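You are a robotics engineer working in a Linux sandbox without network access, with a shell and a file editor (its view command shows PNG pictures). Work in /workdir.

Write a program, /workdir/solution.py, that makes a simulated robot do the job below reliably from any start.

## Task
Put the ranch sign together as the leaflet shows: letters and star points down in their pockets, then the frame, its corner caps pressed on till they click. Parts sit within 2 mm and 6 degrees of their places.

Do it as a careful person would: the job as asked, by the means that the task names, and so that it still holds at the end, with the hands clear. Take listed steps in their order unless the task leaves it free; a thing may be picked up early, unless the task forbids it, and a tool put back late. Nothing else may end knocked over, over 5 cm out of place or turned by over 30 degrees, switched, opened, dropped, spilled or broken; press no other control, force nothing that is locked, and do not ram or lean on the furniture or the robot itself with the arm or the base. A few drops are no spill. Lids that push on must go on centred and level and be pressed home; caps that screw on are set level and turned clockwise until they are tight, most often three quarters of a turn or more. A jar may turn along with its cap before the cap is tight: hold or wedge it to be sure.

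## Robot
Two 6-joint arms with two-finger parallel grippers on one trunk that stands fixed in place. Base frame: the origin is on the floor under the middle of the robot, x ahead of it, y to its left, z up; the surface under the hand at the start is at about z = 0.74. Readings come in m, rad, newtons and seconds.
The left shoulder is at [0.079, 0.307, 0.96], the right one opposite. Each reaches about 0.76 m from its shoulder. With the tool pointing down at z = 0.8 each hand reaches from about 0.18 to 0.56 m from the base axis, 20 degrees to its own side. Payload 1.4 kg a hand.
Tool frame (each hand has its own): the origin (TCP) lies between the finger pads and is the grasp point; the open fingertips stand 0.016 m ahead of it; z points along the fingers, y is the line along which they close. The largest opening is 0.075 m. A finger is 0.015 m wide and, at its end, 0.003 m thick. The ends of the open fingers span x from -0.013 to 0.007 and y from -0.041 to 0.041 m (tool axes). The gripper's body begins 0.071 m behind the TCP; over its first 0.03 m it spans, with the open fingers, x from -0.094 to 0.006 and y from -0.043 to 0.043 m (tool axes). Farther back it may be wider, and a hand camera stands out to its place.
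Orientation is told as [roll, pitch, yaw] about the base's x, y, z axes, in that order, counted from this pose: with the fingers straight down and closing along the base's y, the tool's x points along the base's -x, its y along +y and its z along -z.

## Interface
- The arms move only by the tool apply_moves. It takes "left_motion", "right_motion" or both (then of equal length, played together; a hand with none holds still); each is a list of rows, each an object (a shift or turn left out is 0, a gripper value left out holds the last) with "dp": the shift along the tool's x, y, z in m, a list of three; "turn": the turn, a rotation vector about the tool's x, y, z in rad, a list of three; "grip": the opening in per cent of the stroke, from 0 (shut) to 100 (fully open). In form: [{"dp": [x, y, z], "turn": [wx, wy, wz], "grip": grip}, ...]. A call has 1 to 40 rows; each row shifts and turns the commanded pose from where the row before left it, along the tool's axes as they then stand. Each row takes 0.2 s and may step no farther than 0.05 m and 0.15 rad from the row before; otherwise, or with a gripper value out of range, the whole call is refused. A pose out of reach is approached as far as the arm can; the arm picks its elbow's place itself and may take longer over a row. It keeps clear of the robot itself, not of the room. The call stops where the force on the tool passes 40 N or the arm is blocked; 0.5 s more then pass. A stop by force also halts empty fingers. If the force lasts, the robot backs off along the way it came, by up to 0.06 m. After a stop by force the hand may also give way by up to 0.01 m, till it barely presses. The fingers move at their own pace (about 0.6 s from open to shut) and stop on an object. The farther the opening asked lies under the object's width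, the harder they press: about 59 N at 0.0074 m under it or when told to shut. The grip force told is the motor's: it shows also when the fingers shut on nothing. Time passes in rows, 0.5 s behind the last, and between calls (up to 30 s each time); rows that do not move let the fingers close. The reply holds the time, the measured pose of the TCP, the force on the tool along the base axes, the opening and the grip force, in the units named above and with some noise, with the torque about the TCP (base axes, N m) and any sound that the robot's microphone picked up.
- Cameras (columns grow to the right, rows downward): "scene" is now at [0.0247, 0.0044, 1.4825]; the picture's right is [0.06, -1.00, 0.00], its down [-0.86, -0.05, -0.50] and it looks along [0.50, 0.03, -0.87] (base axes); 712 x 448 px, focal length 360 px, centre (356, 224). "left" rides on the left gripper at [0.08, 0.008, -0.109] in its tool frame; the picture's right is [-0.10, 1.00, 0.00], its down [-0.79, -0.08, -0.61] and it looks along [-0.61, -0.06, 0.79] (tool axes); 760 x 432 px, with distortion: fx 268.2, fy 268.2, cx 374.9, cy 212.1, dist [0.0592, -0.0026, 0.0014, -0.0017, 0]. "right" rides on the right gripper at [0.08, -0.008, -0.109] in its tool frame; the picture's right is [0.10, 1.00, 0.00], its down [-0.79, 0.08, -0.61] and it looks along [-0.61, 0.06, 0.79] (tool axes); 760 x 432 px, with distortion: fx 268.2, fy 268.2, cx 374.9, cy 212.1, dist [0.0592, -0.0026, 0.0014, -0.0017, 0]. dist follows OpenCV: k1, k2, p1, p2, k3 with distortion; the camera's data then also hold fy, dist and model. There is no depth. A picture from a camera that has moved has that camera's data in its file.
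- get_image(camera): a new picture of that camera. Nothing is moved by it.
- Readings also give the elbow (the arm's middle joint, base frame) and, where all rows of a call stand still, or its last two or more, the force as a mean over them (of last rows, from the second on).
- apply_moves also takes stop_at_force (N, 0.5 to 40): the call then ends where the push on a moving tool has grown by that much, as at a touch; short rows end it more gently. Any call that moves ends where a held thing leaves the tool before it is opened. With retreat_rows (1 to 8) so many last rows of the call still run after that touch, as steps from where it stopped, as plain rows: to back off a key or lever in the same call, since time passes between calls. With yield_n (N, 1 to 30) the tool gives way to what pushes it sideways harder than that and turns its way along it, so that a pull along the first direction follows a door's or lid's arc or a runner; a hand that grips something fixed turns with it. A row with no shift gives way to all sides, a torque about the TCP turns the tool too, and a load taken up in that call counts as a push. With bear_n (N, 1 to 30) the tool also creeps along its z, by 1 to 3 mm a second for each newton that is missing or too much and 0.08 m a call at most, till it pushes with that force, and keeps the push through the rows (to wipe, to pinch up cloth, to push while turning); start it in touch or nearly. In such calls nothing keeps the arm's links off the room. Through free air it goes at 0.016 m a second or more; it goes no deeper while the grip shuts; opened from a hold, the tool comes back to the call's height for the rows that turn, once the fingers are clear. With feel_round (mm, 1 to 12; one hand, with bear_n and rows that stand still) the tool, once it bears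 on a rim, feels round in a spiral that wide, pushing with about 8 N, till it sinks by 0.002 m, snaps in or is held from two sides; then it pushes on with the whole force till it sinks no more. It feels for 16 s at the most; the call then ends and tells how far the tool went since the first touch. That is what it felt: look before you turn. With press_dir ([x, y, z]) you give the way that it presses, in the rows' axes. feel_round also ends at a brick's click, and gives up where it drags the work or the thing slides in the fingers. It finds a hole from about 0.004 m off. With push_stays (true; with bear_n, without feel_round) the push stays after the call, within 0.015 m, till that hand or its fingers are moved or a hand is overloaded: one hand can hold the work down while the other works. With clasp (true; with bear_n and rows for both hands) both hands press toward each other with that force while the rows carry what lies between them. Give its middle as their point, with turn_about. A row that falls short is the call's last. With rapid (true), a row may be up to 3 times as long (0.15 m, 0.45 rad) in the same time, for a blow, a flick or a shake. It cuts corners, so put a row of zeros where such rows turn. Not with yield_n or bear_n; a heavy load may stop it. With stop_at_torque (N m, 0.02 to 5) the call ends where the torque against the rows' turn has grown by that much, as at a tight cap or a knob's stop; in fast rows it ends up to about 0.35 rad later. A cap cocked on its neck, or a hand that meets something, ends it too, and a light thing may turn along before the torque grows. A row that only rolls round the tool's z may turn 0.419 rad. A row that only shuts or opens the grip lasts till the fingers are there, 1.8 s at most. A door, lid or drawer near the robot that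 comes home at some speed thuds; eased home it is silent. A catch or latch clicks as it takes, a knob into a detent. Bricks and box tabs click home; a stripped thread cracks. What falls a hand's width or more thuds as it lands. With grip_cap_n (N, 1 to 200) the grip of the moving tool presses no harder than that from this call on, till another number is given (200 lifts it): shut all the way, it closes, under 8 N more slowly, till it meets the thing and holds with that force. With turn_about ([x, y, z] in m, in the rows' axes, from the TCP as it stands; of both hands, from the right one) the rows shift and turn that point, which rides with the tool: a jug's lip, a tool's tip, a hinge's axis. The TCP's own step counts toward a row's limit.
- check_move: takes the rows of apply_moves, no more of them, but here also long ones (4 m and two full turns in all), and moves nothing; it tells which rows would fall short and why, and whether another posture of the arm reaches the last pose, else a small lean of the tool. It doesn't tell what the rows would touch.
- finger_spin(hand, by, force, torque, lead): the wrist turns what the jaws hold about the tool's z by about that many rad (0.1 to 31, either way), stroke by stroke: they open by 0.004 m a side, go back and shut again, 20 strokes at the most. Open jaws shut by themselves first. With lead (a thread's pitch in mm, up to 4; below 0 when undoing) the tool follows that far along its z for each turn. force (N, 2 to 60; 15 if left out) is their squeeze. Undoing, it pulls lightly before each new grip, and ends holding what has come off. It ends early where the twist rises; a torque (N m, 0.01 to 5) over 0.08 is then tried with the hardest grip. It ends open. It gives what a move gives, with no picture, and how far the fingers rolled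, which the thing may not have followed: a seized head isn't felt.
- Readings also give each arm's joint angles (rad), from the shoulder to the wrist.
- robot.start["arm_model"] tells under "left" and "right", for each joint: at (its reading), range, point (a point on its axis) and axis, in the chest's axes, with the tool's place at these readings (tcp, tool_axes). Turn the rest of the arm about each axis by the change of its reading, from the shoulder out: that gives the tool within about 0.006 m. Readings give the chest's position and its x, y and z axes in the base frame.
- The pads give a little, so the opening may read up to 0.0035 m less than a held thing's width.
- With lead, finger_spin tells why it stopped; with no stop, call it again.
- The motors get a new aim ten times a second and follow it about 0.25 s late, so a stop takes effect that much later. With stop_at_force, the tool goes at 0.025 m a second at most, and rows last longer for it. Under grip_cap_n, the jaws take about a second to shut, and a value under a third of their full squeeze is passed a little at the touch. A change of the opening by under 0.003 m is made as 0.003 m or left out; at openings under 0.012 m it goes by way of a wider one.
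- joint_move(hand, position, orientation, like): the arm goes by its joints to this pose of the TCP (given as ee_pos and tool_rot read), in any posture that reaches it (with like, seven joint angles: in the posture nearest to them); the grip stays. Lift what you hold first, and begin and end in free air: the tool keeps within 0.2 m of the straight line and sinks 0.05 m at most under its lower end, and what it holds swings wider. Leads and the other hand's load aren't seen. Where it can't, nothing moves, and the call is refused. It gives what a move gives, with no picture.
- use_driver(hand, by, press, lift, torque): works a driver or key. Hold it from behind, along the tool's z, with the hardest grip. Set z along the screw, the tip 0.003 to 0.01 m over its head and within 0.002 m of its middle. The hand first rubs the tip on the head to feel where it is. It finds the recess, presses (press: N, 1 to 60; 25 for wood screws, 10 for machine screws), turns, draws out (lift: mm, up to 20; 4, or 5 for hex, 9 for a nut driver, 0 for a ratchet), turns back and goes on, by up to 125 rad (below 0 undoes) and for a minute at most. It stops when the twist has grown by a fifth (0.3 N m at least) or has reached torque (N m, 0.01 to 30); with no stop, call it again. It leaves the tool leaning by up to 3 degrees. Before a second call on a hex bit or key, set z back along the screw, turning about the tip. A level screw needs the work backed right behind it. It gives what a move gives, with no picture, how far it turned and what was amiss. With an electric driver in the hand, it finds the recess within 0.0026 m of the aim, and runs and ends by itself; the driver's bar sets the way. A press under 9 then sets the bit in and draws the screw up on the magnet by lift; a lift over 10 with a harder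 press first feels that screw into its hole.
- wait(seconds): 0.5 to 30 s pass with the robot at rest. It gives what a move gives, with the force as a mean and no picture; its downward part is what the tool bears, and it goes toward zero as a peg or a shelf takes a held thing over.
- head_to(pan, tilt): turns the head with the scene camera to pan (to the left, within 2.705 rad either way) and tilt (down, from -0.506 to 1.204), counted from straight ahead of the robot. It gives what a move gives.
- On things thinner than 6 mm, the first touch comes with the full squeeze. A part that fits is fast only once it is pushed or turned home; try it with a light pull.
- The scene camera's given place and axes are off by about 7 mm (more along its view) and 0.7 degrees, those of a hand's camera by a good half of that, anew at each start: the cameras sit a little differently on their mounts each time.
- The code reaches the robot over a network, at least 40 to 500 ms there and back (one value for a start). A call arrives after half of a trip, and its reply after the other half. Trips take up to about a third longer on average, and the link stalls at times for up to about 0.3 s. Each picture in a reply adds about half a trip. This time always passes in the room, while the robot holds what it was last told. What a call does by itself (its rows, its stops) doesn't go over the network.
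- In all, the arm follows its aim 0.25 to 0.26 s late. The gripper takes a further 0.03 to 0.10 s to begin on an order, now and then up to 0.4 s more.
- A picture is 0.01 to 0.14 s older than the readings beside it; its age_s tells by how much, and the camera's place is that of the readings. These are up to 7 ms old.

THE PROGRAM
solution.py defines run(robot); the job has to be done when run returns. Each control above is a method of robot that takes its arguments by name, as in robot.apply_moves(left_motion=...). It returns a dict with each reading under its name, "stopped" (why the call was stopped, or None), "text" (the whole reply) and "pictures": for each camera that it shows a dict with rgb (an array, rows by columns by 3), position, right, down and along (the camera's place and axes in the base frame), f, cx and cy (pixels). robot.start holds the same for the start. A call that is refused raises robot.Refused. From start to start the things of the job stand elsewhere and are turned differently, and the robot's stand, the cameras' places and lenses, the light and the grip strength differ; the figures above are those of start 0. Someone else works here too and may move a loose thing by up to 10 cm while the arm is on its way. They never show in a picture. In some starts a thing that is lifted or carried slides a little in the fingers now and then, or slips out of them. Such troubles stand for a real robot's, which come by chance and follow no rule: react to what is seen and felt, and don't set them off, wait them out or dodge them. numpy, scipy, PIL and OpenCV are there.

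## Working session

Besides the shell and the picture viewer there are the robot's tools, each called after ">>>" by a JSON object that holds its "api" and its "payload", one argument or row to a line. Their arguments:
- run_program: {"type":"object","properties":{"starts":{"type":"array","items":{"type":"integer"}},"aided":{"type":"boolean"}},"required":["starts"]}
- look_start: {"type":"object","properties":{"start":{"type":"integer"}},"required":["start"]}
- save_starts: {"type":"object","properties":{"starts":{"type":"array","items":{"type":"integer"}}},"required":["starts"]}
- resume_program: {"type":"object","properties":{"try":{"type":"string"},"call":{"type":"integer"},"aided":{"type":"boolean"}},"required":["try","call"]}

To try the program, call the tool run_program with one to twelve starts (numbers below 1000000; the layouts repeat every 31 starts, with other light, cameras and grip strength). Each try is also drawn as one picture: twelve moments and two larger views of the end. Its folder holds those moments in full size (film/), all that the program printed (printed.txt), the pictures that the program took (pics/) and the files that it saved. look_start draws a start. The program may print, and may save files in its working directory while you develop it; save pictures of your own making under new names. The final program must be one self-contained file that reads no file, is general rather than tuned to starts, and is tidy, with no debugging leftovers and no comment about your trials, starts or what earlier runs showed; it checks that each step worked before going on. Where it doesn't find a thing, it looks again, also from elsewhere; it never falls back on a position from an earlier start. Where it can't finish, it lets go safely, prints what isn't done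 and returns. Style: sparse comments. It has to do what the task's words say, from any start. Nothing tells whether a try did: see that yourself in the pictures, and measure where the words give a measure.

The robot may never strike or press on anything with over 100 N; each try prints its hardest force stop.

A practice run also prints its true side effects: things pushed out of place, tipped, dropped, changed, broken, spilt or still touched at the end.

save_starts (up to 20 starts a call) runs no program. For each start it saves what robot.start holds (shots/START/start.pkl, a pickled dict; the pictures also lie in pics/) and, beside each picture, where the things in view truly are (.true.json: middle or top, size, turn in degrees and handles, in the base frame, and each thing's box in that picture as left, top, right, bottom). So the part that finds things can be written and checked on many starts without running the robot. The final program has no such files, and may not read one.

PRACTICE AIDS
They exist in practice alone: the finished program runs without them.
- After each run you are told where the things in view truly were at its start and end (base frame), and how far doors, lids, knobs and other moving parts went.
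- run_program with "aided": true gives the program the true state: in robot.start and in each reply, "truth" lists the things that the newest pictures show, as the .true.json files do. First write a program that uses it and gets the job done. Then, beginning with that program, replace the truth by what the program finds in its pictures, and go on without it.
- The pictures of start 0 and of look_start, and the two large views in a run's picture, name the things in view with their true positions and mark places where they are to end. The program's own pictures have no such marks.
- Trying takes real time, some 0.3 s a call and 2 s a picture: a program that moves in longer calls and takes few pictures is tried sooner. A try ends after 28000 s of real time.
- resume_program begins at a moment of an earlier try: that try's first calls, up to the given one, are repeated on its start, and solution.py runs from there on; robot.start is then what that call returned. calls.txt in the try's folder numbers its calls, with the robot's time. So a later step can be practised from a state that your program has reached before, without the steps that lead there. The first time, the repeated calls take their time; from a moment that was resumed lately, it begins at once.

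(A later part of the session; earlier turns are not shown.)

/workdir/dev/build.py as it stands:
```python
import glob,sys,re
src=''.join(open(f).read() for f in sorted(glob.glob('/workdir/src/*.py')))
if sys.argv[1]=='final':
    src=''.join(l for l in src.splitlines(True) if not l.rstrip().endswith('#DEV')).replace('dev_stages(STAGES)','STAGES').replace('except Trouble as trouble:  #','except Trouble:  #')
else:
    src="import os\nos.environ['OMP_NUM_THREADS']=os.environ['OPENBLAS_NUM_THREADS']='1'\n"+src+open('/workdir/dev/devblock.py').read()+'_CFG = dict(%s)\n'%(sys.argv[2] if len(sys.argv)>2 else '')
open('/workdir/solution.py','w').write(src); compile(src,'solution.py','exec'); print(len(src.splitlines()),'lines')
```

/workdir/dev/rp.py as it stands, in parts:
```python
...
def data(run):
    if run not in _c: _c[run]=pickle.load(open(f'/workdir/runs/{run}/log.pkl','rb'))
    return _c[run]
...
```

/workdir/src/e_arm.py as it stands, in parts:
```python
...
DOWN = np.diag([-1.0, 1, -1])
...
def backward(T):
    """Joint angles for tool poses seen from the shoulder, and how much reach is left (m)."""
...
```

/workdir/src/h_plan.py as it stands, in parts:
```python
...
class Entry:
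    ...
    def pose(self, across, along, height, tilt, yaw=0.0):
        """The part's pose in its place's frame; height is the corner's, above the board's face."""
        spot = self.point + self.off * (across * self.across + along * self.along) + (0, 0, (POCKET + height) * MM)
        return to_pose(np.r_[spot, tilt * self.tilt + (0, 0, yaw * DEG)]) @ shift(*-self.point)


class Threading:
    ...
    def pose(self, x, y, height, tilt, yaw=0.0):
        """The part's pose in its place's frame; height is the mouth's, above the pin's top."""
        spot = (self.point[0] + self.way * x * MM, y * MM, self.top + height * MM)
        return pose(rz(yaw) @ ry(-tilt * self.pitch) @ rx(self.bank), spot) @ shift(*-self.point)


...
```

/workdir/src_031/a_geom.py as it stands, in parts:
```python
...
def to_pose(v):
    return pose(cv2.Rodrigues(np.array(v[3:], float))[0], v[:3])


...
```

View /workdir/runs/041_start211/film.png

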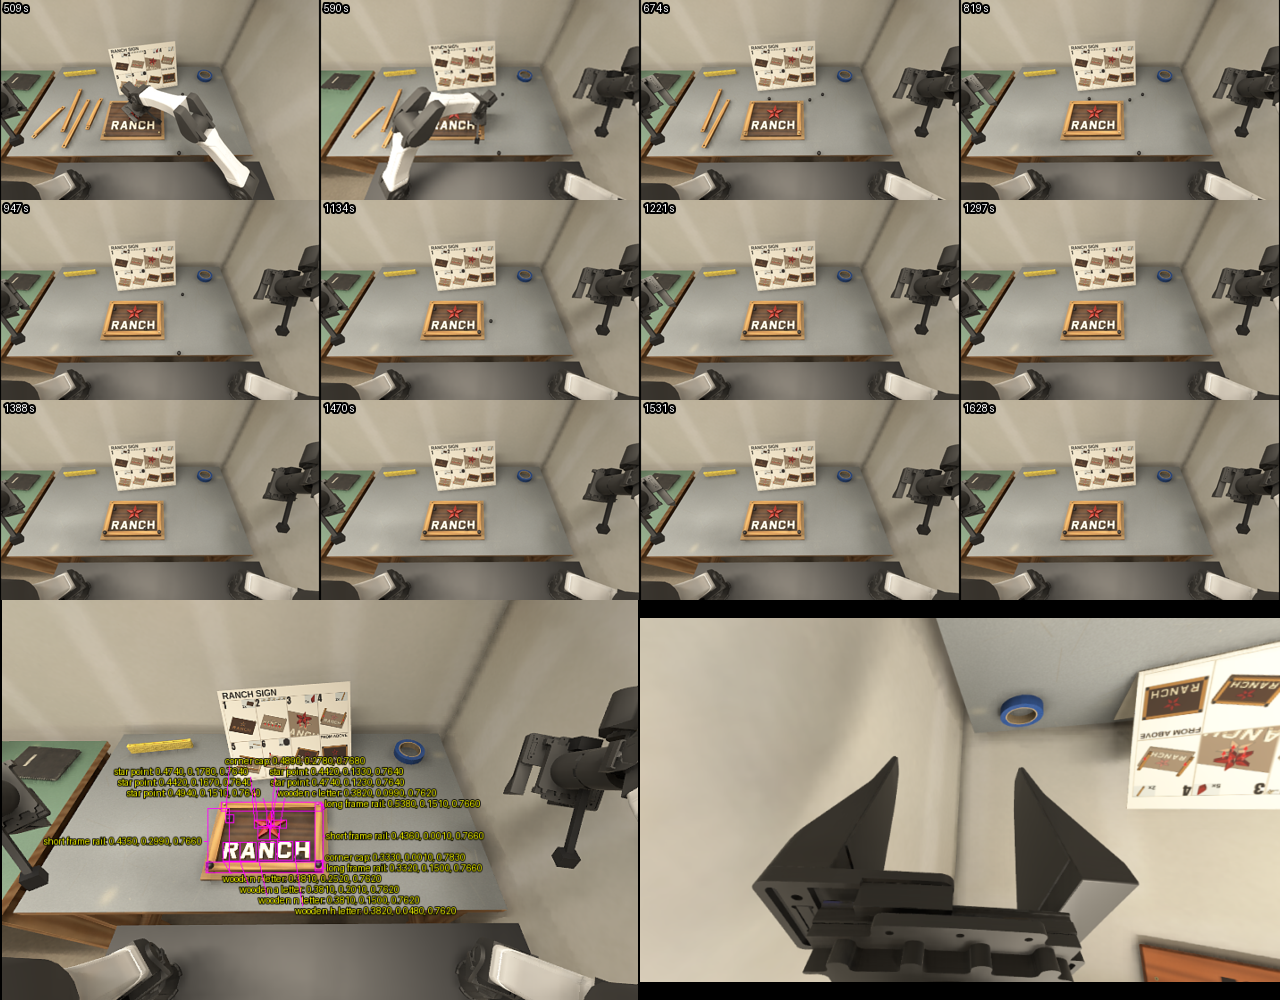

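```bash
cd /workdir/dev; cat rp.py; python rp.py "[('041_start211',[201,203,371,373,380,382])]" "n=2,scale=.85"
```

```text
from common import *
KN={k.name:k for k in KINDS}; KN.update(enumerate(KINDS+TUMBLED))
_c={}
def data(run):
    if run not in _c: _c[run]=pickle.load(open(f'/workdir/runs/{run}/log.pkl','rb'))
    return _c[run]
def pic(run,n):
    l=data(run)['log'][n-1]; (c,p),=l['reply']['pictures'].items(); p=dict(p)
    k=sum(l['name']=='get_image' for l in data(run)['log'][:n-1])
    f=sorted((f for f in glob.glob(f'/workdir/runs/{run}/pics/*.png') if '/000_' not in f),key=lambda f:int(f.split('/')[-1].split('_')[0]))[k]; assert f.endswith(c+'.png')
    p['rgb']=cv2.imread(f)[...,::-1]; return p
class FA:
    at=Arm.at
def sight(run,n):
    s=[s for s in data(run)['sights'] if s['n']==n][0]
    b=Bench(s['board'])
    for name,T,place in s['parts']: p=Part(KN[name],T); p.place=place; b.parts.append(p)
    a=FA(); a.side=s['side']; a.sign=1 if a.side=='left' else -1; a.body=Body(a.sign); a.body.z,a.body.P,a.body.q,a.body.spot=s['z'].copy(),s['P'].copy(),s['q'],s['spot']
    a.width,a.grasp,a.taken=s['width'],s['grasp'],s['taken']; a.held=None if s['held'] is None else b.parts[s['held']]
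    v=View(pic(run,n)); a.picture=lambda:v
    return Sight(b,a)
def show(S,scale=1,roi=None): return overlay(S.view,[r[:2] for r in S.expected(S.body.camera())],scale,roi)
if __name__=='__main__':
    t=[]; opt=dict(n=2,scale=.85,roi=None,board=True,hand=True,raw=False); opt.update(eval('dict(%s)'%(sys.argv[2] if len(sys.argv)>2 else '')))
    for run,idx in eval(sys.argv[1]):
        for n in idx:
            S=sight(run,n)
            if opt['board']: S.board()
            if opt['hand'] and S.arm.held: S.in_hand()
            if opt['raw']: t.append(label(overlay(S.view,[],opt['scale'],opt['roi']),f'{run} {n}'))
            t.append(label(show(S,opt['scale'],opt['roi']),f'{run} {n}'))
    save('a',montage(t,opt['n']))
```

View /workdir/view/a.png

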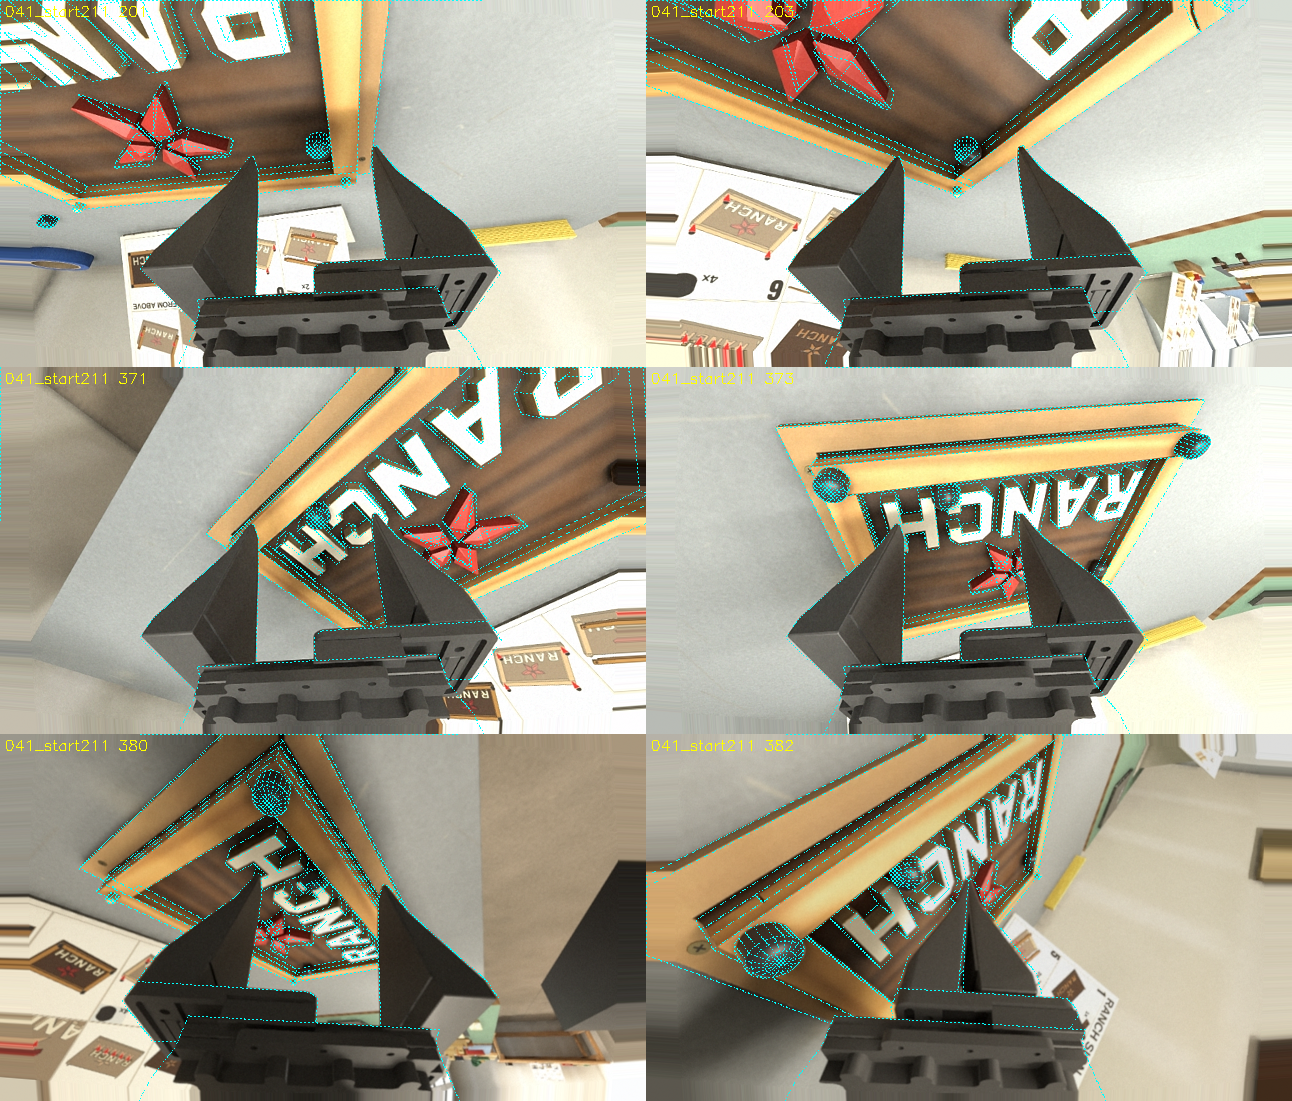

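```bash
cd /workdir/dev; cat ../src/e_arm.py; sed -n 15,28p ../runs/041_start211/calls.txt | cut -c1-200
```

```text
# ---------------------------------------------------------------- arms

DOWN = np.diag([-1.0, 1, -1])
UPPER, FORE, BEND, WRIST = 0.264, np.hypot(0.245, 0.06), np.arctan2(0.06, 0.245), 0.074
GRIP = np.array([0.044, 0, 0.1663])
JOINT_LOW = np.array([-1.9, -1.5, 0.0, -1.53, -1.53, -2.05])
JOINT_HIGH = np.array([1.9, 2.05, 2.75, 1.53, 1.53, 2.05])
STROKE, CEILING = 0.075, 0.795


def tool(p, heading=0.0, lean=0.0, bank=0.0):
    return pose(rz(heading) @ rx(bank) @ ry(-lean) @ DOWN, p)


def forward(q):
    """The tool's pose seen from the shoulder, and gravity's torque on each joint."""
    a, s, e, w, v, r = q
    pitch = np.pi - s - e - w
    elbow = UPPER * np.sin(s)
    wrist = elbow + FORE * np.sin(s + e - BEND)
    hub = np.array([0.02 + wrist + WRIST * np.sin(pitch), 0,
                    UPPER * np.cos(s) + FORE * np.cos(s + e - BEND) - WRIST * np.cos(pitch)])
    link = ry(-pitch)
    R = link @ rx(v) @ DOWN @ rz(r)
    arm = R @ (0.009, 0, 0.056)
    hand, twist = hub[0] - 0.02 + arm[0], np.array([-arm[1], arm[0], 0])
    load = 9.8 * np.array([0, 0.65 * elbow + 0.55 * (elbow + wrist) + 1.3 * hand,
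                           0.55 * (wrist - elbow) + 1.3 * (hand - elbow), 1.3 * (hand - wrist),
                           1.3 * twist @ link[:, 0], 1.3 * twist @ R[:, 2]])
    return pose(rz(a) @ R, rz(a) @ (hub + R @ GRIP)), load


def backward(T):
    """Joint angles for tool poses seen from the shoulder, and how much reach is left (m)."""
    R = T[..., :3, :3]
    x, y, z = np.moveaxis(T[..., :3, 3] - R @ GRIP, -1, 0)
    a = np.arctan2(y, x)
    c, s = np.cos(a)[..., None], np.sin(a)[..., None]
    out, side = c * R[..., 0, :] + s * R[..., 1, :], c * R[..., 1, :] - s * R[..., 0, :]
    pitch = np.arctan2(out[..., 2], -R[..., 2, 2])
    x, z = np.hypot(x, y) - 0.02 - WRIST * np.sin(pitch), z + WRIST * np.cos(pitch)
    fold = np.arccos(np.clip((x * x + z * z - UPPER ** 2 - FORE ** 2) / (2 * UPPER * FORE), -1, 1))
    lift = np.arctan2(x, z) - np.arctan2(FORE * np.sin(fold), UPPER + FORE * np.cos(fold))
    q = [a, lift, fold + BEND, np.pi - pitch - lift - fold - BEND, np.arcsin(side[..., 2].clip(-1, 1)),
         np.arctan2(side[..., 0], side[..., 1])]
    return np.stack(q, -1), UPPER + FORE - np.hypot(x, z)


class Trouble(Exception):
    """A step that went wrong."""


class Link:
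    """The robot and its newest readings."""

    def __init__(self, robot):
        self.robot, self.now, self.clicked = robot, robot.start, False

    def call(self, name, **args):
        try:
            self.now = getattr(self.robot, name)(**args)
        except self.robot.Refused as refusal:
            raise Trouble(refusal) from None
        self.clicked |= any(word in str(self.now.get("heard")) for word in ("snap", "click"))
        return self.now

    def picture(self, camera):
        return View(self.robot.get_image(camera=camera)["pictures"][camera])


class Body:
    """Where an arm truly is, given its joint readings: a Kalman filter fed by the hand's camera.

    The state holds joint offsets, joint flex, the shoulder's place, the lens's place on the hand,
    a remainder that holds only near the present posture, and the place of the part to be taken.
    """

    FLEX = np.array([0, 0.0005, 0.001, 0.008, 0.008, 0.008])
    REST = spread(0.7, 0.7, 0.7, 0.2, 0.2, 0.2)
    NOISE = spread(0.12, 0.12, 0.12, 0.04, 0.04, 0.04)

    def __init__(self, sign):
        self.shoulder, self.lens = np.array([0.06, 0.3 * sign, 0.96]), lens_place(sign)
        self.z = np.r_[np.zeros(6), self.FLEX, np.zeros(18)]
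        self.P = np.diag(np.r_[np.full(6, 0.03), 0.7 * self.FLEX + 1e-6, 0.012, 0.012, 0.001,
                               spread(2.3, 2.3, 4.5, 0.25, 0.25, 0.25), self.REST, np.ones(3)] ** 2)
        self.q, self.spot = np.zeros(6), np.eye(4)

    def hand(self, q, z=None):
        z = self.z if z is None else z
        T = forward(q + z[:6] + z[6:12] * forward(q)[1])[0]
        T[:3, 3] += self.shoulder + z[12:15]
        return T @ to_pose(z[21:27])

    def mount(self, z=None):
        return self.lens @ to_pose((self.z if z is None else z)[15:21])

    def camera(self, z=None):
        return self.hand(self.q, z) @ self.mount(z)

    def mark(self, T, sigma):
        self.spot, self.z[27:], self.P[27:], self.P[:, 27:] = T, 0, 0, 0
        self.P[27:, 27:] = np.diag(sigma[[0, 1, 5]] ** 2)

    def marked(self, z=None):
        x, y, yaw = (self.z if z is None else z)[27:]
        return self.spot @ flat(x, y, 0, yaw)

    def rough(self, T):
        """Readings and spare reach for any number of true tool poses."""
        q, slack = backward(shift(*-(self.shoulder + self.z[12:15])) @ T @ inv(to_pose(self.z[21:27])))
        q = q - self.z[:6]
        return q, np.minimum(slack, (UPPER + FORE) * (1 - np.cos((q[..., 2] - BEND) / 2)))

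    def readings(self, T):
        q = aim = self.rough(T)[0]
        for _ in range(2):
            q = aim - self.z[6:12] * forward(q)[1]
        return q

    def arrive(self, q):
        keep = np.exp(-norm(q - self.q) / 0.8)
        fade = np.r_[np.ones(21), np.full(6, keep), np.ones(3)]
        self.q, self.z, self.P = q, self.z * fade, self.P * np.outer(fade, fade)
        self.P[21:27, 21:27] += np.diag((1 - keep ** 2) * self.REST ** 2 + self.NOISE ** 2)

    def slopes(self, seen):
        """How the pose that seen(state) gives changes with the state."""
        back = inv(seen(self.z))
        return np.array([to_vec(back @ seen(self.z + d)) for d in 1e-5 * np.eye(len(self.z))]).T / 1e-5

    def doubt(self, seen):
        J = self.slopes(seen)
        return J @ self.P @ J.T

    def learn(self, seen, found, noise):
        before = self.z
        for _ in range(3):
            J = self.slopes(seen)
            gain = self.P @ J.T @ np.linalg.inv(J @ self.P @ J.T + noise)
            miss = to_vec(inv(seen(self.z)) @ found)
            self.z = before + gain @ (miss + J @ (self.z - before))
            if norm(miss) < 0.01:
                break
        self.P = self.P - gain @ J @ self.P
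        self.P = (self.P + self.P.T) / 2


class Arm:
    """Moves one arm between true poses. The motors' aim leads each joint by its friction and its load."""

    FRICTION = np.array([4.3, 3, 1.5, 3, 5.5, 5.5]) * 0.001
    DRAG = np.array([0, 1.42, 1.35, 4.7, 0, 0]) * 0.001
    SAG = np.array([0, -0.2, -0.55, -1.2, 0, 0]) * 0.001
    STIFFNESS = np.array([80.0, 80, 80, 10, 10, 10])

    def __init__(self, link, side):
        self.link, self.side, self.sign = link, side, 1 if side == "left" else -1
        self.body, self.held, self.grasp, self.taken = Body(self.sign), None, None, None
        self.take_readings()
        self.rest()

    def rest(self):
        self.aim = self.goal = self.body.q
        self.told, self.play, self.load, self.trim = forward(self.aim)[0], np.zeros(6), np.zeros(6), (0, 0)

    def reading(self, name):
        return self.link.now[self.side + "_" + name]

    def take_readings(self):
        R = Rotation.from_euler("xyz", self.reading("tool_rot")).as_matrix() @ DOWN
        self.body.arrive(backward(pose(R, self.reading("ee_pos") - self.body.shoulder))[0])
        self.width = self.reading("gripper_width")

    @property
    def at(self):
        return self.body.hand(self.body.q)

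    def picture(self):
        view = self.link.picture(self.side)
        self.body.arrive(backward(shift(*-self.body.shoulder) @ view.told @ inv(self.body.lens))[0])
        return view

    def send(self, aims, opening=None, **options):
        """Plays joint aims, a row each."""
        rows = []
        for aim in aims:
            A, B = self.told, forward(aim)[0]
            step = to_vec(inv(A) @ B)
            n = int(max(norm(step[:3]) / 0.049, norm(step[3:]) / 0.148)) + 1
            for k in range(1, n + 1):
                step = to_vec(inv(self.told) @ between(A, B, k / n)).round(4)
                rows.append({"dp": step[:3].tolist(), "turn": step[3:].tolist()})
                self.told = self.told @ to_pose(step)
            self.aim = aim
        if opening is not None:
            rows[0]["grip"] = float(np.clip(100 * opening / STROKE, 0, 100))
        for k in range(0, len(rows), 40):
            stopped = self.link.call("apply_moves", **{self.side + "_motion": rows[k:k + 40]}, **options)["stopped"]
            self.take_readings()
            if stopped:
                self.rest()
                raise Trouble(stopped)

    def follow(self, path, loads=None, opening=None, trim=(0, 0), **options):
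        """Goes through these joint readings, with these torques to spare for what the hand pushes on."""
        aims = []
        for q, load in zip(path, np.zeros((len(path), 6)) if loads is None else loads):
            self.play, self.goal, self.load = np.clip(self.play + (q - self.goal) / 0.001, -1, 1), q, load
            weight = forward(q)[1]
            friction = self.FRICTION + self.DRAG * np.abs(weight - load) + trim[1]
            aims.append(q + trim[0] + self.SAG * weight + self.play * friction + load / self.STIFFNESS)
        self.trim = trim
        self.send(aims + aims[-1:], opening, **options)
        keep_rest(self, len(path))  #DEV

    def line(self, A, B, pace):
        """Readings along a straight line, slowing toward its end."""
        w = to_vec(inv(A) @ B)
        n = int(np.ceil(max(norm(w[:3]) / pace, norm(w[3:]) / 0.13, 1e-6)))
        parts = list(np.arange(1, n + 1) / n)
        if norm(w[:3]) > 0.008:
            parts[-1:] = [1 - 0.35 / n, 1]
        return [self.body.readings(between(A, B, s)) for s in parts]

    def go(self, T, pace=0.015, **options):
        self.follow(self.line(self.at, T, pace), **options)

    def settle(self, T, share=0.7):
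        """Comes down to T once more, allowing for where the joints came to rest; load and friction share the blame."""
        miss, self.goal = share * (self.goal - self.body.q), self.body.q
        friction = np.clip(miss / 2, -0.006, 0.006)
        path = [self.body.readings(shift(z=z) @ T) for z in (0.006, 0.007, 0.004, 0.0015, 0)]
        self.follow(path, trim=(self.trim[0] + miss - friction, self.trim[1] + friction * self.play))

    def lower(self, T, point, height=0.02, leeway=0.0035):
        """Comes straight down to T, once this point of the tool stands right over its place."""
        above = shift(z=height) @ T
        self.go(above)
        note('over', ((apply(self.at, point) - apply(above, point)) * 1e3).round(1), end=' ')  #DEV
        if norm((apply(self.at, point) - apply(above, point))[:2]) > leeway:
            self.settle(above)
        self.go(T, trim=self.trim)

    def land(self, T, point):
        """Brings this point of the tool to where it is at the pose T, and tells how far off it stays."""
        for k in range(4):
            miss = apply(self.at, point) - apply(T, point)
            note('miss', (miss * 1e3).round(1), end=' ')  #DEV
            if k == 3 or norm(miss) < 0.0024 + 0.0005 * k:
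                return norm(miss)
            if miss[2] > 0.005:
                self.lower(T, point, miss[2] + 0.004, 0)
            else:
                self.settle(T, 0.7 / (1 + k))

    def work(self, steps, **options):
        """Plays steps of (rows, the tool's pose, a force to push with, the point of the tool that pushes)."""
        path, loads, last, before = [], [], self.body.hand(self.goal), self.load
        for rows, T, force, point in steps:
            q = self.body.readings(T)
            moves = np.array([apply(self.body.hand(q + d), point) for d in 1e-5 * np.eye(6)])
            load = (moves - apply(self.body.hand(q), point)) @ force / 1e-5
            for s in np.arange(1, rows + 1) / rows:
                path.append(self.body.readings(between(last, T, s)))
                loads.append(before + s * (load - before))
            last, before = T, load
        self.follow(path, loads, **options)

    def jump(self, T):
        """Goes by the robot's own joint move, which also sets its commanded pose anew."""
        aim = self.body.readings(T)
        told = forward(aim)[0]
        self.link.call("joint_move", hand=self.side, position=(told[:3, 3] + self.body.shoulder).tolist(),
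                       orientation=Rotation.from_matrix(told[:3, :3] @ DOWN).as_euler("xyz").tolist())
        self.take_readings()
        self.rest()
        self.aim, self.goal, self.told = aim, aim, told

    def grip(self, opening, force=200):
        """Works the jaws, with most of the lead taken off the joints so that they don't creep."""
        if np.abs(self.play).max() > 0.5:
            self.play = 0.35 * self.play
            self.follow([self.goal], trim=self.trim)
        self.send([self.aim], opening, grip_cap_n=force)

    def travel(self, T, blocks, opening=None):
        """Rises, swings over by the joints and round what stands tall, and comes down at T."""
        body, here = self.body, self.at
        points = HAND_POINTS + HAND_OPENS * max(self.width, opening or 0)
        if self.held:
            points = np.vstack([points, apply(self.grasp, self.held.shape.V)])

        def lifted(A):
            return shift(z=max(0.0, CEILING - apply(A, points)[:, 2].min())) @ A

        def swing(stops):
            poses = [stops[0]]
            for A, B in zip(stops, stops[1:]):
                a, b = body.readings(A), body.readings(B)
                n = int(np.ceil(max(norm(A[:3, 3] - B[:3, 3]) / 0.04, np.abs(b - a).max() / 0.12,
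                                    norm(to_vec(inv(A) @ B)[3:]) / 0.13, 1)))
                poses += [lifted(body.hand(a + (b - a) * s)) for s in np.arange(1, n + 1) / n]
            X = np.array([apply(A, points) for A in poses])
            gaps = np.min([block.gap(X).min(1) for block in blocks if block.top > CEILING], 0)
            steps = np.arange(len(poses))
            wanted = np.minimum(np.minimum(gaps[0] + 0.004 * steps, gaps[-1] + 0.004 * steps[::-1]), 0.025)
            return 1000 * max((wanted - gaps).max() - 0.002, 0), poses

        start, end, rng = lifted(here), lifted(T), np.random.default_rng(0)
        tight, poses = swing([start, end])
        a, b = body.readings(start), body.readings(end)
        for k in range(80):
            if not tight and (k == 0 or k > 20):
                break
            via = body.hand(a + (b - a) * np.repeat(rng.random(2), 3))
            via = lifted(shift(*rng.uniform((-0.15, -0.1, 0), (0.08, 0.1, 0.06))) @ via)
            if np.isfinite(strain(self, via)):
                tight, poses = min((tight, poses), swing([start, via, end]), key=lambda way: 3 * way[0] + len(way[1]))
        if k: note('(via', k, round(tight, 1), ')', end=' ')  #DEV
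        path = self.line(here, start, 0.025) if start[2, 3] > here[2, 3] + MM else []
        path += [body.readings(A) for A in poses[1:-1] + [between(poses[-2], end, 0.65), end]]
        if end[2, 3] > T[2, 3] + MM:
            path += self.line(end, T, 0.02)
        self.follow(path, None, opening)
        off = to_vec(inv(T) @ self.at)
        if norm(off[:3]) > 0.008 or norm(off[3:]) > 0.03:
            note('(resync', mmdeg(inv(T) @ self.at), ')')  #DEV
            self.jump(T)
15 25.0 s apply_moves
16 25.1 s get_image
17 27.1 s apply_moves
18 28.2 s apply_moves
19 30.0 s apply_moves
20 30.9 s apply_moves
21 35.4 s apply_moves
22 35.5 s get_image
23 38.1 s apply_moves
24 39.2 s apply_moves
25 40.2 s apply_moves
26 42.1 s apply_moves
27 46.4 s apply_moves
28 49.6 s apply_moves
```

```bash
cd /workdir/dev; cat > z1.py <<'E'
from rp import *
L=data(sys.argv[1])['log']
for i in range(int(sys.argv[2]),int(sys.argv[3])):
    l=L[i]; r=l['reply']
    if l['name']=='get_image': print(i+1,'img'); continue
    side='left' if 'left_motion' in l['args'] or l['args'].get('hand')=='left' else 'right'
    print(i+1,l['name'],side,len(l['args'].get(side+'_motion',[])),r['clock'],np.round(r[side+'_ee_pos'],3),np.round(r[side+'_tool_rot'],2),np.round(r[side+'_joint angles'],2), r['stopped'])
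    t=r['text']; 
    extra=[x for x in t.splitlines() if not any(x.startswith(k) for k in ('clock','left_','right_','chest','head'))]
    print('    ',' | '.join(extra)[:400])
E
python z1.py 041_start211 18 27; sed -n 1,140p ../src/h_plan.py
```

```text
19 apply_moves left 1 540.7 [0.411 0.423 0.762] [ 0.03 -0.07 -0.16] [-0.29  0.71  0.    1.76  0.59  1.57 -0.44] None
     left joints allow a turn about the tool's z of: [1.571, -2.618]
20 apply_moves left 1 542.1 [0.411 0.423 0.762] [ 0.03 -0.07 -0.16] [-0.29  0.71  0.    1.76  0.59  1.57 -0.44] None
     left joints allow a turn about the tool's z of: [1.571, -2.618]
21 apply_moves left 22 545.6 [0.466 0.098 0.842] [-0.02  0.09  0.07] [0.4  1.11 0.   0.71 1.39 1.51 0.46] None
     left hand out of reach, approached as far as the arm can: row 14 (row 14: joint 4 at its end (1 is at the shoulder); short by 0.032 m and 0.052 rad) | left joints allow a turn about the tool's z of: [0.175, -1.571]
22 apply_moves left 20 546.9 [0.52  0.134 0.857] [-0.1  -0.06  0.04] [0.29 1.13 0.   0.57 1.35 1.49 0.33] None
     left hand out of reach, approached as far as the arm can: row 2 (row 2: joint 4 at its end (1 is at the shoulder); short by 0.02 m and 0.035 rad) | left joints allow a turn about the tool's z of: [2.443, -1.745]
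23 joint_move left 0 548.6 [0.386 0.428 0.769] [ 0.02 -0.05 -0.2 ] [-0.31  0.64  0.    1.85  0.59  1.57 -0.52] None
     
24 img
25 apply_moves left 8 551.3 [0.39  0.429 0.761] [ 0.03 -0.06 -0.2 ] [-0.31  0.67  0.    1.85  0.56  1.57 -0.51] None
     left joints allow a turn about the tool's z of: [1.571, -2.618]
26 apply_moves left 2 552.4 [0.39  0.428 0.762] [ 0.03 -0.06 -0.2 ] [-0.31  0.67  0.    1.85  0.56  1.57 -0.51] None
     left joints allow a turn about the tool's z of: [1.571, -2.618]
27 apply_moves left 1 553.4 [0.39  0.428 0.762] [ 0.03 -0.06 -0.2 ] [-0.31  0.67  0.    1.85  0.56  1.57 -0.51] None
     left joints allow a turn about the tool's z of: [1.571, -2.618]


# ---------------------------------------------------------------- grasps

PAD = np.array([(6.3, 15.5), (-4.5, 15.5), (-17.5, 1.6), (-52, -41), (6.3, -41)])
LEANS = (-30, -15, 0, 10, 20, 28, 35, 41, 46)
RISE, WITHDRAWAL = 0.045, 0.036


def hand_points():
    """Points on the hand (tool axes), and the way each goes as the jaws open."""
    points = []
    for z in (15.5, 12, 8, 4, 0, -6, -16, -30, -45, -60):
        back = np.interp(-z, -PAD[1:4, 1], PAD[1:4, 0])
        thick = np.interp(-z, (-15.5, 12, 54), (2.8, 7.4, 25))
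        points += [(x, way * thick, z, way) for x in np.linspace(back, 6.3, 6 if z > -10 else 4) for way in (-1, 1)]
        points += [(x, 0, z, way) for x in (back, 6.3) for way in (-1, 1)]
    points += [(x, y, z, 0) for x in (-94, -45, 6) for y in (-50, 0, 50) for z in (-68, -120)]
    points += [(x, y, z, 0) for x in (66, 98) for y in (-24, 0, 24) for z in (-102, -130)]
    points += [(35, y, -125, 0) for y in (-15, 15)] + [(x, y, -185, 0) for x, y in circle(48, -44, 0, 6)]
    points = np.array(points, float)
    return points[:, :3] * MM, np.outer(points[:, 3], (0, 0.5, 0))


HAND_POINTS, HAND_OPENS = hand_points()
BULK = np.array([(x, way * y, -125) for x, y in ((98, 24), (6, 50), (-94, 50)) for way in (-1, 1)]) * MM


class Grasp:
    """A way to hold a part: the tool's pose in the part's frame, from figures in mm and degrees."""

    def __init__(self, x, y, heading, width, cost, tip, top, lean):
        self.lean, self.width, self.cost = lean * DEG, width * MM, cost + (lean / (45 if lean > 0 else 30)) ** 2
        ahead, _, up = apply(tool((0, 0, 0), 0, self.lean), np.insert(PAD, 1, 0, 1)).T
        low = up.min()
        cut = [ahead[k - 1] + (ahead[k] - ahead[k - 1]) * (h - up[k - 1]) / (up[k] - up[k - 1])
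               for h in [low + 0.55 * (top - tip)] for k in range(len(up)) if (up[k] > h) != (up[k - 1] > h)]
        self.pinch = np.array([x, y, (tip + top) / 2]) * MM
        self.T = flat(x * MM, y * MM, tip * MM, heading * DEG) @ tool((-np.mean(cut) * MM, 0, -low * MM), 0, self.lean)

    def squeezed(self, seen):
        """The part's pose in the tool's frame once the pads have centred it and turned it square."""
        ideal = inv(self.T)
        point, turn = apply(seen, self.pinch), to_vec(seen @ self.T)[4]
        point[1] = apply(ideal, self.pinch)[1]
        return pose(ry(turn) @ ideal[:3, :3], point) @ shift(*-self.pinch)


def grasp_table(pinches, tip, top, turns=(0, 180)):
    return [Grasp(x, y, heading + turn, width, cost, tip - 2.5 * (lean > 38), top, lean)
            for x, y, heading, width, cost in pinches for turn in turns for lean in LEANS]


UPRIGHTS = [(0, 0, 90, 40, 0), (14.5, 0, 0, 52, 0.6), (-14.5, 0, 0, 52, 0.6)]
GRASPS = {kind: grasp_table(pinches, 7.5, 18) for kind, pinches in zip(LETTER_KINDS, (
    [(-1, 10, 90, 38, 0.2), (-14.5, 0, 0, 52, 0.6)],
    [(-s * 1.9, -19.8, 90 + s * 15.1, 40.5, 0.3) for s in (-1, 1)],
    UPRIGHTS, [(0, 13, 90, 40, 0.4), (0, -13, 90, 40, 0.4), (0, 0, 0, 52, 0)], UPRIGHTS))}
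GRASPS[STAR] = grasp_table([(-s * 1.35, -4, 90 + s * 17.4, 20.8, 0) for s in (-1, 1)], 8, 17.5)
GRASPS[SHORT] = grasp_table([(-65, 0, 0, 22, 0), (-40, 0, 0, 22, 0.5)], 5.5, 16, [0])
GRASPS[LONG] = grasp_table([(-110, 0, 0, 22, 0), (-85, 0, 0, 22, 0.5)], 5.5, 16, [0])
GRASPS[CAP] = grasp_table([(0, 0, 0, 19.8, 0)], 5.5, 12, [0])
GRASPS.update({lie: grasp_table([(0, y, heading, np.ptp(lie.outline[:, 0]) / MM, 0) for y, heading in lie.pinches],
                                9.5, 17, [0]) for lie in TUMBLED})


def rolled(lie):
    """A tumbled part's pose when it is held past its balance, with its edge or the finger under it just down."""
    R = ry(-62 * DEG)
    return pose(R, (0.012, 0, -(np.vstack([lie.shape.V, (lie.outline[:, 0].min() - 0.004, 0, 0.009)]) @ R[2]).min()))


class Entry:
    """A way into a pocket: tilted, one corner first, which then slides against its walls (mm and degrees).

    The part rises from that corner steeply in the direction across, and gently in the direction along.
    """

    def __init__(self, corner, across, along, steep=10, off=3.5):
        self.point, self.across, self.along = (np.array([*v, 0.0]) for v in (np.array(corner) * MM, across, along))
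        slope = (steep * self.across + 4 * self.along) * DEG
        self.tilt, self.off = np.array([slope[1], -slope[0], 0]), off * MM
        self.hover, self.cost = self.pose(1, 1, 14, 1), 0
        self.stations = np.array([self.pose(1, 1, -1, 1), np.eye(4)])

    def pose(self, across, along, height, tilt, yaw=0.0):
        """The part's pose in its place's frame; height is the corner's, above the board's face."""
        spot = self.point + self.off * (across * self.across + along * self.along) + (0, 0, (POCKET + height) * MM)
        return to_pose(np.r_[spot, tilt * self.tilt + (0, 0, yaw * DEG)]) @ shift(*-self.point)


class Threading:
    """A way onto a pin, for the hole whose mouth is at this point of the part (mm and degrees).

    The part comes down pitched, so that the pin's edge dips into the hole and stops it as it slides on.
    """

    def __init__(self, x, z, top, pitch, bank=0):
        self.point, self.top, self.pitch, self.bank = np.array([x, 0, z]) * MM, top * MM, pitch * DEG, bank * DEG
        self.depth, self.way = top - z if abs(bank) <= 5 else 5, np.sign(pitch)
        self.hover, self.cost = self.pose(-3.5, 0, 10, 1), abs(bank) / 4 + (abs(bank) > 5)
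        self.stations = np.array([self.pose(0, 0, 0, 1), self.pose(0, 0, -self.depth, 0)])

    def pose(self, x, y, height, tilt, yaw=0.0):
        """The part's pose in its place's frame; height is the mouth's, above the pin's top."""
        spot = (self.point[0] + self.way * x * MM, y * MM, self.top + height * MM)
        return pose(rz(yaw) @ ry(-tilt * self.pitch) @ rx(self.bank), spot) @ shift(*-self.point)


def corner_entries(x, y, signs=((-1, -1), (-1, 1), (1, -1), (1, 1))):
    return [Entry((a * x, b * y), (-a, 0), (0, -b)) for a, b in signs]


BANKS = (0, 3, -3, 5, -5, 9, -9, 13, -13, 17, -17)
ENTRIES = dict(zip(LETTER_KINDS, (
    corner_entries(20, 26, [(-1, -1), (-1, 1)]) + corner_entries(18, 19, [(1, 1)]),
    [Entry((a * x, -26 * b), (-0.966 * a, -0.26), (-0.26 * a * b, 0.966 * b))
     for a in (-1, 1) for x, b in ((21, 1), (7, -1))],
    corner_entries(20, 26, [(-1, -1), (1, 1)]), corner_entries(20, 18), corner_entries(20, 26))))
ENTRIES[STAR] = [Entry((0, -23.25), (0, 1), (0, 0), 12, 7)]
ENTRIES[SHORT] = [Threading(-103, 0, PIN_TOP, 8, bank) for bank in BANKS]
ENTRIES[LONG] = [Threading(-149, 8, PIN_TOP, 8, bank) for bank in BANKS]
ENTRIES[CAP] = [Threading(0, 0, PIN_TOP - 16, pitch) for pitch in (13, -13)]


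# ---------------------------------------------------------------- routes

def room(blocks, T, opening):
    """The hand's clearance at each of these tool poses; what isn't a fingertip is held to a wider berth."""
    X = (HAND_POINTS + HAND_OPENS * np.reshape(opening, (-1, 1, 1))) @ T[:, :3, :3].transpose(0, 2, 1)
    X = X + T[:, None, :3, 3]
    gap, low, high = X[..., 2] - TABLE_Z + 0.002, X.min(1) - 0.02, X.max(1) + 0.02
    for block in blocks:
        near = ((low < (*block.corners.max(0), block.top)) & (high > (*block.corners.min(0), 0))).all(1)
        gap[near] = np.minimum(gap[near], block.gap(X[near]))
    return (gap - 0.004 * (HAND_POINTS[:, 2] < -0.02)).min(1)


def crowding(gap):
    return np.where(gap < -0.001, np.inf, 2 * np.maximum(1 - gap / 0.004, 0) ** 2)
```

```bash
cd /workdir/dev; cat > z2.py <<'E'
from rp import *
L=data(sys.argv[1])['log']
i=int(sys.argv[2])-1
l=L[i]; side='left' if 'left_motion' in l['args'] else 'right'
r=L[i-1]['reply']
if 'pictures' in r and side+'_ee_pos' not in r: r=L[i-2]['reply']
sh=np.array([0.06,0.3*(1 if side=='left' else -1),0.96])
T=pose(Rotation.from_euler('xyz',r[side+'_tool_rot']).as_matrix()@DOWN, r[side+'_ee_pos']-sh)
print(np.round(r[side+'_joint angles'],2))
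for row in l['args'][side+'_motion']:
    T=T@to_pose(np.r_[row['dp'],row['turn']])
    q,s=backward(T); print((T[:3,3]+sh).round(3),q.round(2),round(s,3))
print(l['reply']['text'])
E
python z2.py 041_start211 21; sed -n 140,260p ../src/h_plan.py; grep -l "out of reach" ../runs/03[3-9]*/printed.txt | head -3
```

```text
[-0.29  0.71  0.    1.76  0.59  1.57 -0.44]
[0.417 0.423 0.791] [0.28 0.65 1.73 0.66 0.   0.43] 0.137
[0.416 0.423 0.81 ] [0.28 0.61 1.71 0.71 0.   0.43] 0.134
[0.416 0.423 0.822] [0.28 0.59 1.7  0.75 0.   0.43] 0.131
[0.416 0.423 0.828] [0.28 0.58 1.69 0.77 0.   0.43] 0.129
[0.431 0.39  0.821] [ 0.21  0.66  1.58  0.86 -0.01  0.34] 0.111
[0.447 0.359 0.825] [ 0.13  0.72  1.46  0.94 -0.02  0.24] 0.093
[0.458 0.325 0.83 ] [ 0.06  0.78  1.35  1.02 -0.03  0.14] 0.077
[0.466 0.29  0.834] [-0.02  0.83  1.23  1.11 -0.03  0.04] 0.062
[0.47  0.254 0.839] [-0.09  0.89  1.12  1.2  -0.04 -0.06] 0.049
[0.47  0.217 0.843] [-0.16  0.95  1.    1.28 -0.04 -0.16] 0.037
[0.466 0.181 0.848] [-0.24  1.01  0.88  1.37 -0.05 -0.26] 0.026
[0.458 0.145 0.852] [-0.31  1.07  0.76  1.46 -0.06 -0.36] 0.018
[0.446 0.11  0.856] [-0.39  1.13  0.64  1.55 -0.06 -0.46] 0.01
[0.43  0.077 0.859] [-0.46  1.2   0.51  1.65 -0.07 -0.56] 0.005
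[0.41  0.046 0.861] [-0.54  1.28  0.33  1.76 -0.07 -0.65] 0.001
[0.387 0.018 0.862] [-0.61  1.33  0.24  1.84 -0.08 -0.75] -0.001
[0.37  0.001 0.859] [-0.66  1.34  0.24  1.85 -0.08 -0.82] -0.001
[ 0.361 -0.008  0.858] [-0.69  1.34  0.24  1.85 -0.09 -0.85] -0.001
[ 0.365 -0.011  0.843] [-0.69  1.37  0.24  1.81 -0.09 -0.85] -0.001
[ 0.367 -0.012  0.833] [-0.69  1.39  0.24  1.79 -0.09 -0.85] -0.001
[ 0.367 -0.013  0.828] [-0.69  1.4   0.24  1.78 -0.09 -0.85] -0.001
[ 0.367 -0.013  0.828] [-0.69  1.4   0.24  1.78 -0.09 -0.85] -0.001
clock: 545.6
left_ee_pos: [0.4665, 0.0979, 0.8416]
left_tool_rot: [-0.024, 0.087, 0.066]
left_contact_force: [-6.3, 2.2, -2.5]
left_wrist_torque: [-0.2, -0.35, -0.03]
left_gripper_width: 0.0212
left_grip_force: 50.7
left_joint angles: [0.396, 1.107, 0.0, 0.709, 1.393, 1.511, 0.463]
left_elbow: [0.2959, 0.2009, 1.078]
left hand out of reach, approached as far as the arm can: row 14 (row 14: joint 4 at its end (1 is at the shoulder); short by 0.032 m and 0.052 rad)
right_ee_pos: [0.3329, -0.391, 1.0828]
right_tool_rot: [0.002, -0.71, -0.318]
right_contact_force: [1.0, -0.4, 0.1]
right_wrist_torque: [-0.02, -0.02, -0.01]
right_gripper_width: 0.0746
right_grip_force: 0.1
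right_joint angles: [-0.325, -0.358, 0.0, 1.819, 0.97, 1.566, -0.005]
right_elbow: [-0.0093, -0.2769, 1.207]
left joints allow a turn about the tool's z of: [0.175, -1.571]
chest position: [0.0, 0.0, 0.9599]
chest axes: [[1.0, 0.0, 0.0], [0.0, 1.0, 0.0], [0.0, 0.0, 1.0]]
head pan, tilt: [0.0, 0.951]
    return np.where(gap < -0.001, np.inf, 2 * np.maximum(1 - gap / 0.004, 0) ** 2)


def strain(arm, T, spare=0.007):
    """What it costs the arm to work at these tool poses; infinite where it can't."""
    behind = (T[..., 0, :3] @ BULK.T).min(-1) + T[..., 0, 3]
    cost = np.maximum((0.21 - behind) / 0.018, 0) ** 2
    for lift in (0, 0.03):
        q, slack = arm.body.rough(shift(z=lift) @ T)
        margin = np.minimum(q - JOINT_LOW, JOINT_HIGH - q).min(-1)
        stretch = np.maximum(1 - slack / 0.04, 0) ** 2 + 5 * np.maximum(1 - slack / 0.02, 0) ** 2
        cost = cost + np.where((slack < spare) | (margin < 0.05), np.inf, stretch + np.maximum(1 - margin / 0.25, 0) ** 2)
    return 0.75 * cost


def rim_of(kind):
    P = hull(kind.outline)
    return np.vstack([np.linspace(a, b, 2 + int(norm(b - a) / 0.012)) for a, b in zip(P, np.roll(P, 1, 0))])


class Move:
    """One carry of a part: to its place, by one of the entries, or (with no place) to a spot on the way."""

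    def __init__(self, part, arm, grasp, start, skew, end, place=None, entries=()):
        self.part, self.arm, self.grasp, self.start, self.skew = part, arm, grasp, start, skew
        self.end, self.place, self.entries, self.hold = end, place, entries, skew @ grasp.T


class Planner:
    """Weighs all ways to bring a part to a place, directly or set down between for another grasp."""

    RELAY, YAWS = 1.5, 18

    def __init__(self, bench, arms, part, sour):
        self.bench, self.part, self.kind, self.blocks = bench, part, part.kind, bench.blocks(part)
        self.holds = [(arm, grasp) for arm in arms for grasp in GRASPS[part.kind]]
        self.arms, self.tools = arms, np.array([grasp.T for _, grasp in self.holds])
        self.widths = np.array([grasp.width for _, grasp in self.holds])
        self.own = np.array([grasp.cost + sour[arm, grasp] for arm, grasp in self.holds])
        self.starts = list(product(twins(part.kind, part.T), self.skews()))
        poses = np.array([T @ skew for T, skew in self.starts])
        self.taking = np.minimum(self.costs(poses, 0.008), self.costs(poses, 0.004) + 3)
        self.taking += [8 * (tilt_of(skew) > 0) + 20 * tilt_of(skew) for _, skew in self.starts]
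        if part.kind not in TUMBLED:
            self.ends = [(place, T) for place in bench.open_places(part.kind)
                         for T in twins(part.kind, bench.goal(part.kind, place))]
            self.entering = self.entry_costs()
            self.placing = self.entering.min((1, 2))

    def skews(self):
        """A far rail may be taken with the hand rolled about it; on a pin it follows the pads only a little."""
        angles = (0,) if self.kind not in RAILS else (0, 4, -4) if self.bench.pinned(self.part) else BANKS
        return [shift(z=0.011) @ pose(rx(angle * DEG)) @ shift(z=-0.011) for angle in angles]

    def costs(self, poses, spare=None):
        """The cost of each hold with the part at each pose; with spare, also of the room round the open hand."""
        T = poses.reshape(-1, 4, 4) @ self.tools[:, None]
        cost = np.vstack([strain(arm, half) for arm, half in zip(self.arms, np.split(T, len(self.arms)))])
        if spare is not None:
            h, k = np.nonzero(np.isfinite(cost))
            cost[h, k] += crowding(room(self.blocks, T[h, k], self.widths[h] + spare))
        return cost.reshape(-1, *poses.shape[:-2])

    def entry_costs(self):
        entries, placed = ENTRIES[self.kind], self.bench.placed(self.kind)
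        poses = np.array([[T @ entry.stations for entry in entries] for _, T in self.ends])
        cost = np.maximum(self.costs(poses[:, :, 0], 0), self.costs(poses[:, :, 1], 0.003))
        cost += np.array([entry.cost for entry in entries])
        cost += np.array([(grasp.lean / (32 * DEG)) ** 2 for _, grasp in self.holds])[:, None, None]
        if self.kind is STAR and placed:
            cost += np.array([2.0 * all((place + k) % 5 not in placed for k in (-1, 1)) for place, _ in self.ends])[:, None]
        return cost

    def spots(self):
        """Poses on bare table or board, and how unhandy each is."""
        B, cell = self.bench.board, 0.002
        free = np.zeros((500, 700), np.uint8)

        def cells(X):
            return np.round(outline_at(X, inv(B)) / cell + (350, 250)).astype(np.int32)

        def paint(corners, value):
            cv2.fillConvexPoly(free, cells(corners), value)

        for outline, value in ((TABLE, 1), (box(0.179, 0.133), 0), (box(0.160, 0.114), 1)):
            paint(outline_at(outline, B), value)
        for kind in LETTER_KINDS + [STAR]:
            for T in kind.places:
                paint(hull(outline_at(kind.outline, B @ T)), 0)
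        for block in self.blocks[2:]:
            paint(block.corners, 0)
        paint(box(0.21, 1), 0)
        free = cv2.distanceTransform(free, cv2.DIST_L2, 3) * cell
        grid = np.mgrid[-380:381:40, -180:141:40].reshape(2, -1).T * MM
        middles = [xy for xy in outline_at(grid, B) if free[tuple(cells(xy)[::-1])] > 0.025]
        turns = np.array([pose(rz(yaw_of(B) + 2 * np.pi * k / self.YAWS)) for k in range(self.YAWS)])
        poses = np.array([shift(*xy, self.bench.floor(xy)) @ turns for xy in middles])
        at = cells(rim_of(self.kind) @ poses[..., :2, :2].swapaxes(-1, -2) + poses[..., None, :2, 3])
        gap = free[at[..., 1].clip(0, 499), at[..., 0].clip(0, 699)].min(-1)
        away = np.linalg.norm(poses[..., :2, 3] - B[:2, 3], axis=-1)
        murky = (self.kind.whole is CAP) & (poses[..., 2, 3] > TABLE_Z)
        return poses, np.where(gap < 0.012, np.inf, 2 * np.maximum(1 - gap / 0.028, 0) ** 2 + 2 * away + 3 * murky)

    def refuge(self, first, attitude=np.eye(4)):
        """The best hold, given a first cost for each, and the pose to let the part go in with it; or None."""
        poses, unhandy = self.spots()
        far = np.min([np.linalg.norm((poses[..., :3, 3] - arm.body.shoulder)[..., :2], axis=-1) for arm in self.arms], 0)
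        poses = poses @ attitude
        cost = self.costs(poses) + unhandy + 30 * np.maximum(np.abs(far - 0.38) - 0.06, 0) + first[:, None, None]
        order = np.argsort(cost, None)[:np.isfinite(cost).sum()]
        for k in range(0, min(len(order), 6000), 300):
            h, spot, yaw = np.unravel_index(order[k:k + 300], cost.shape)
            T = poses[spot, yaw] @ self.tools[h]
            clear = T.copy()
            clear[:, :2, 3] += WITHDRAWAL * poses[spot, yaw][:, :2, 2]
            gaps = np.minimum(*(room(self.blocks, U, self.widths[h] + 0.008) for U in (T, clear)))
            total = cost[h, spot, yaw] + crowding(gaps)
            if np.isfinite(total.min()):
                return h[total.argmin()], poses[spot, yaw][total.argmin()]

    def relay(self):
```

```bash
cd /workdir/dev; python build.py dev; cp -r ../src ../src_041
```

```text
2347 lines
```

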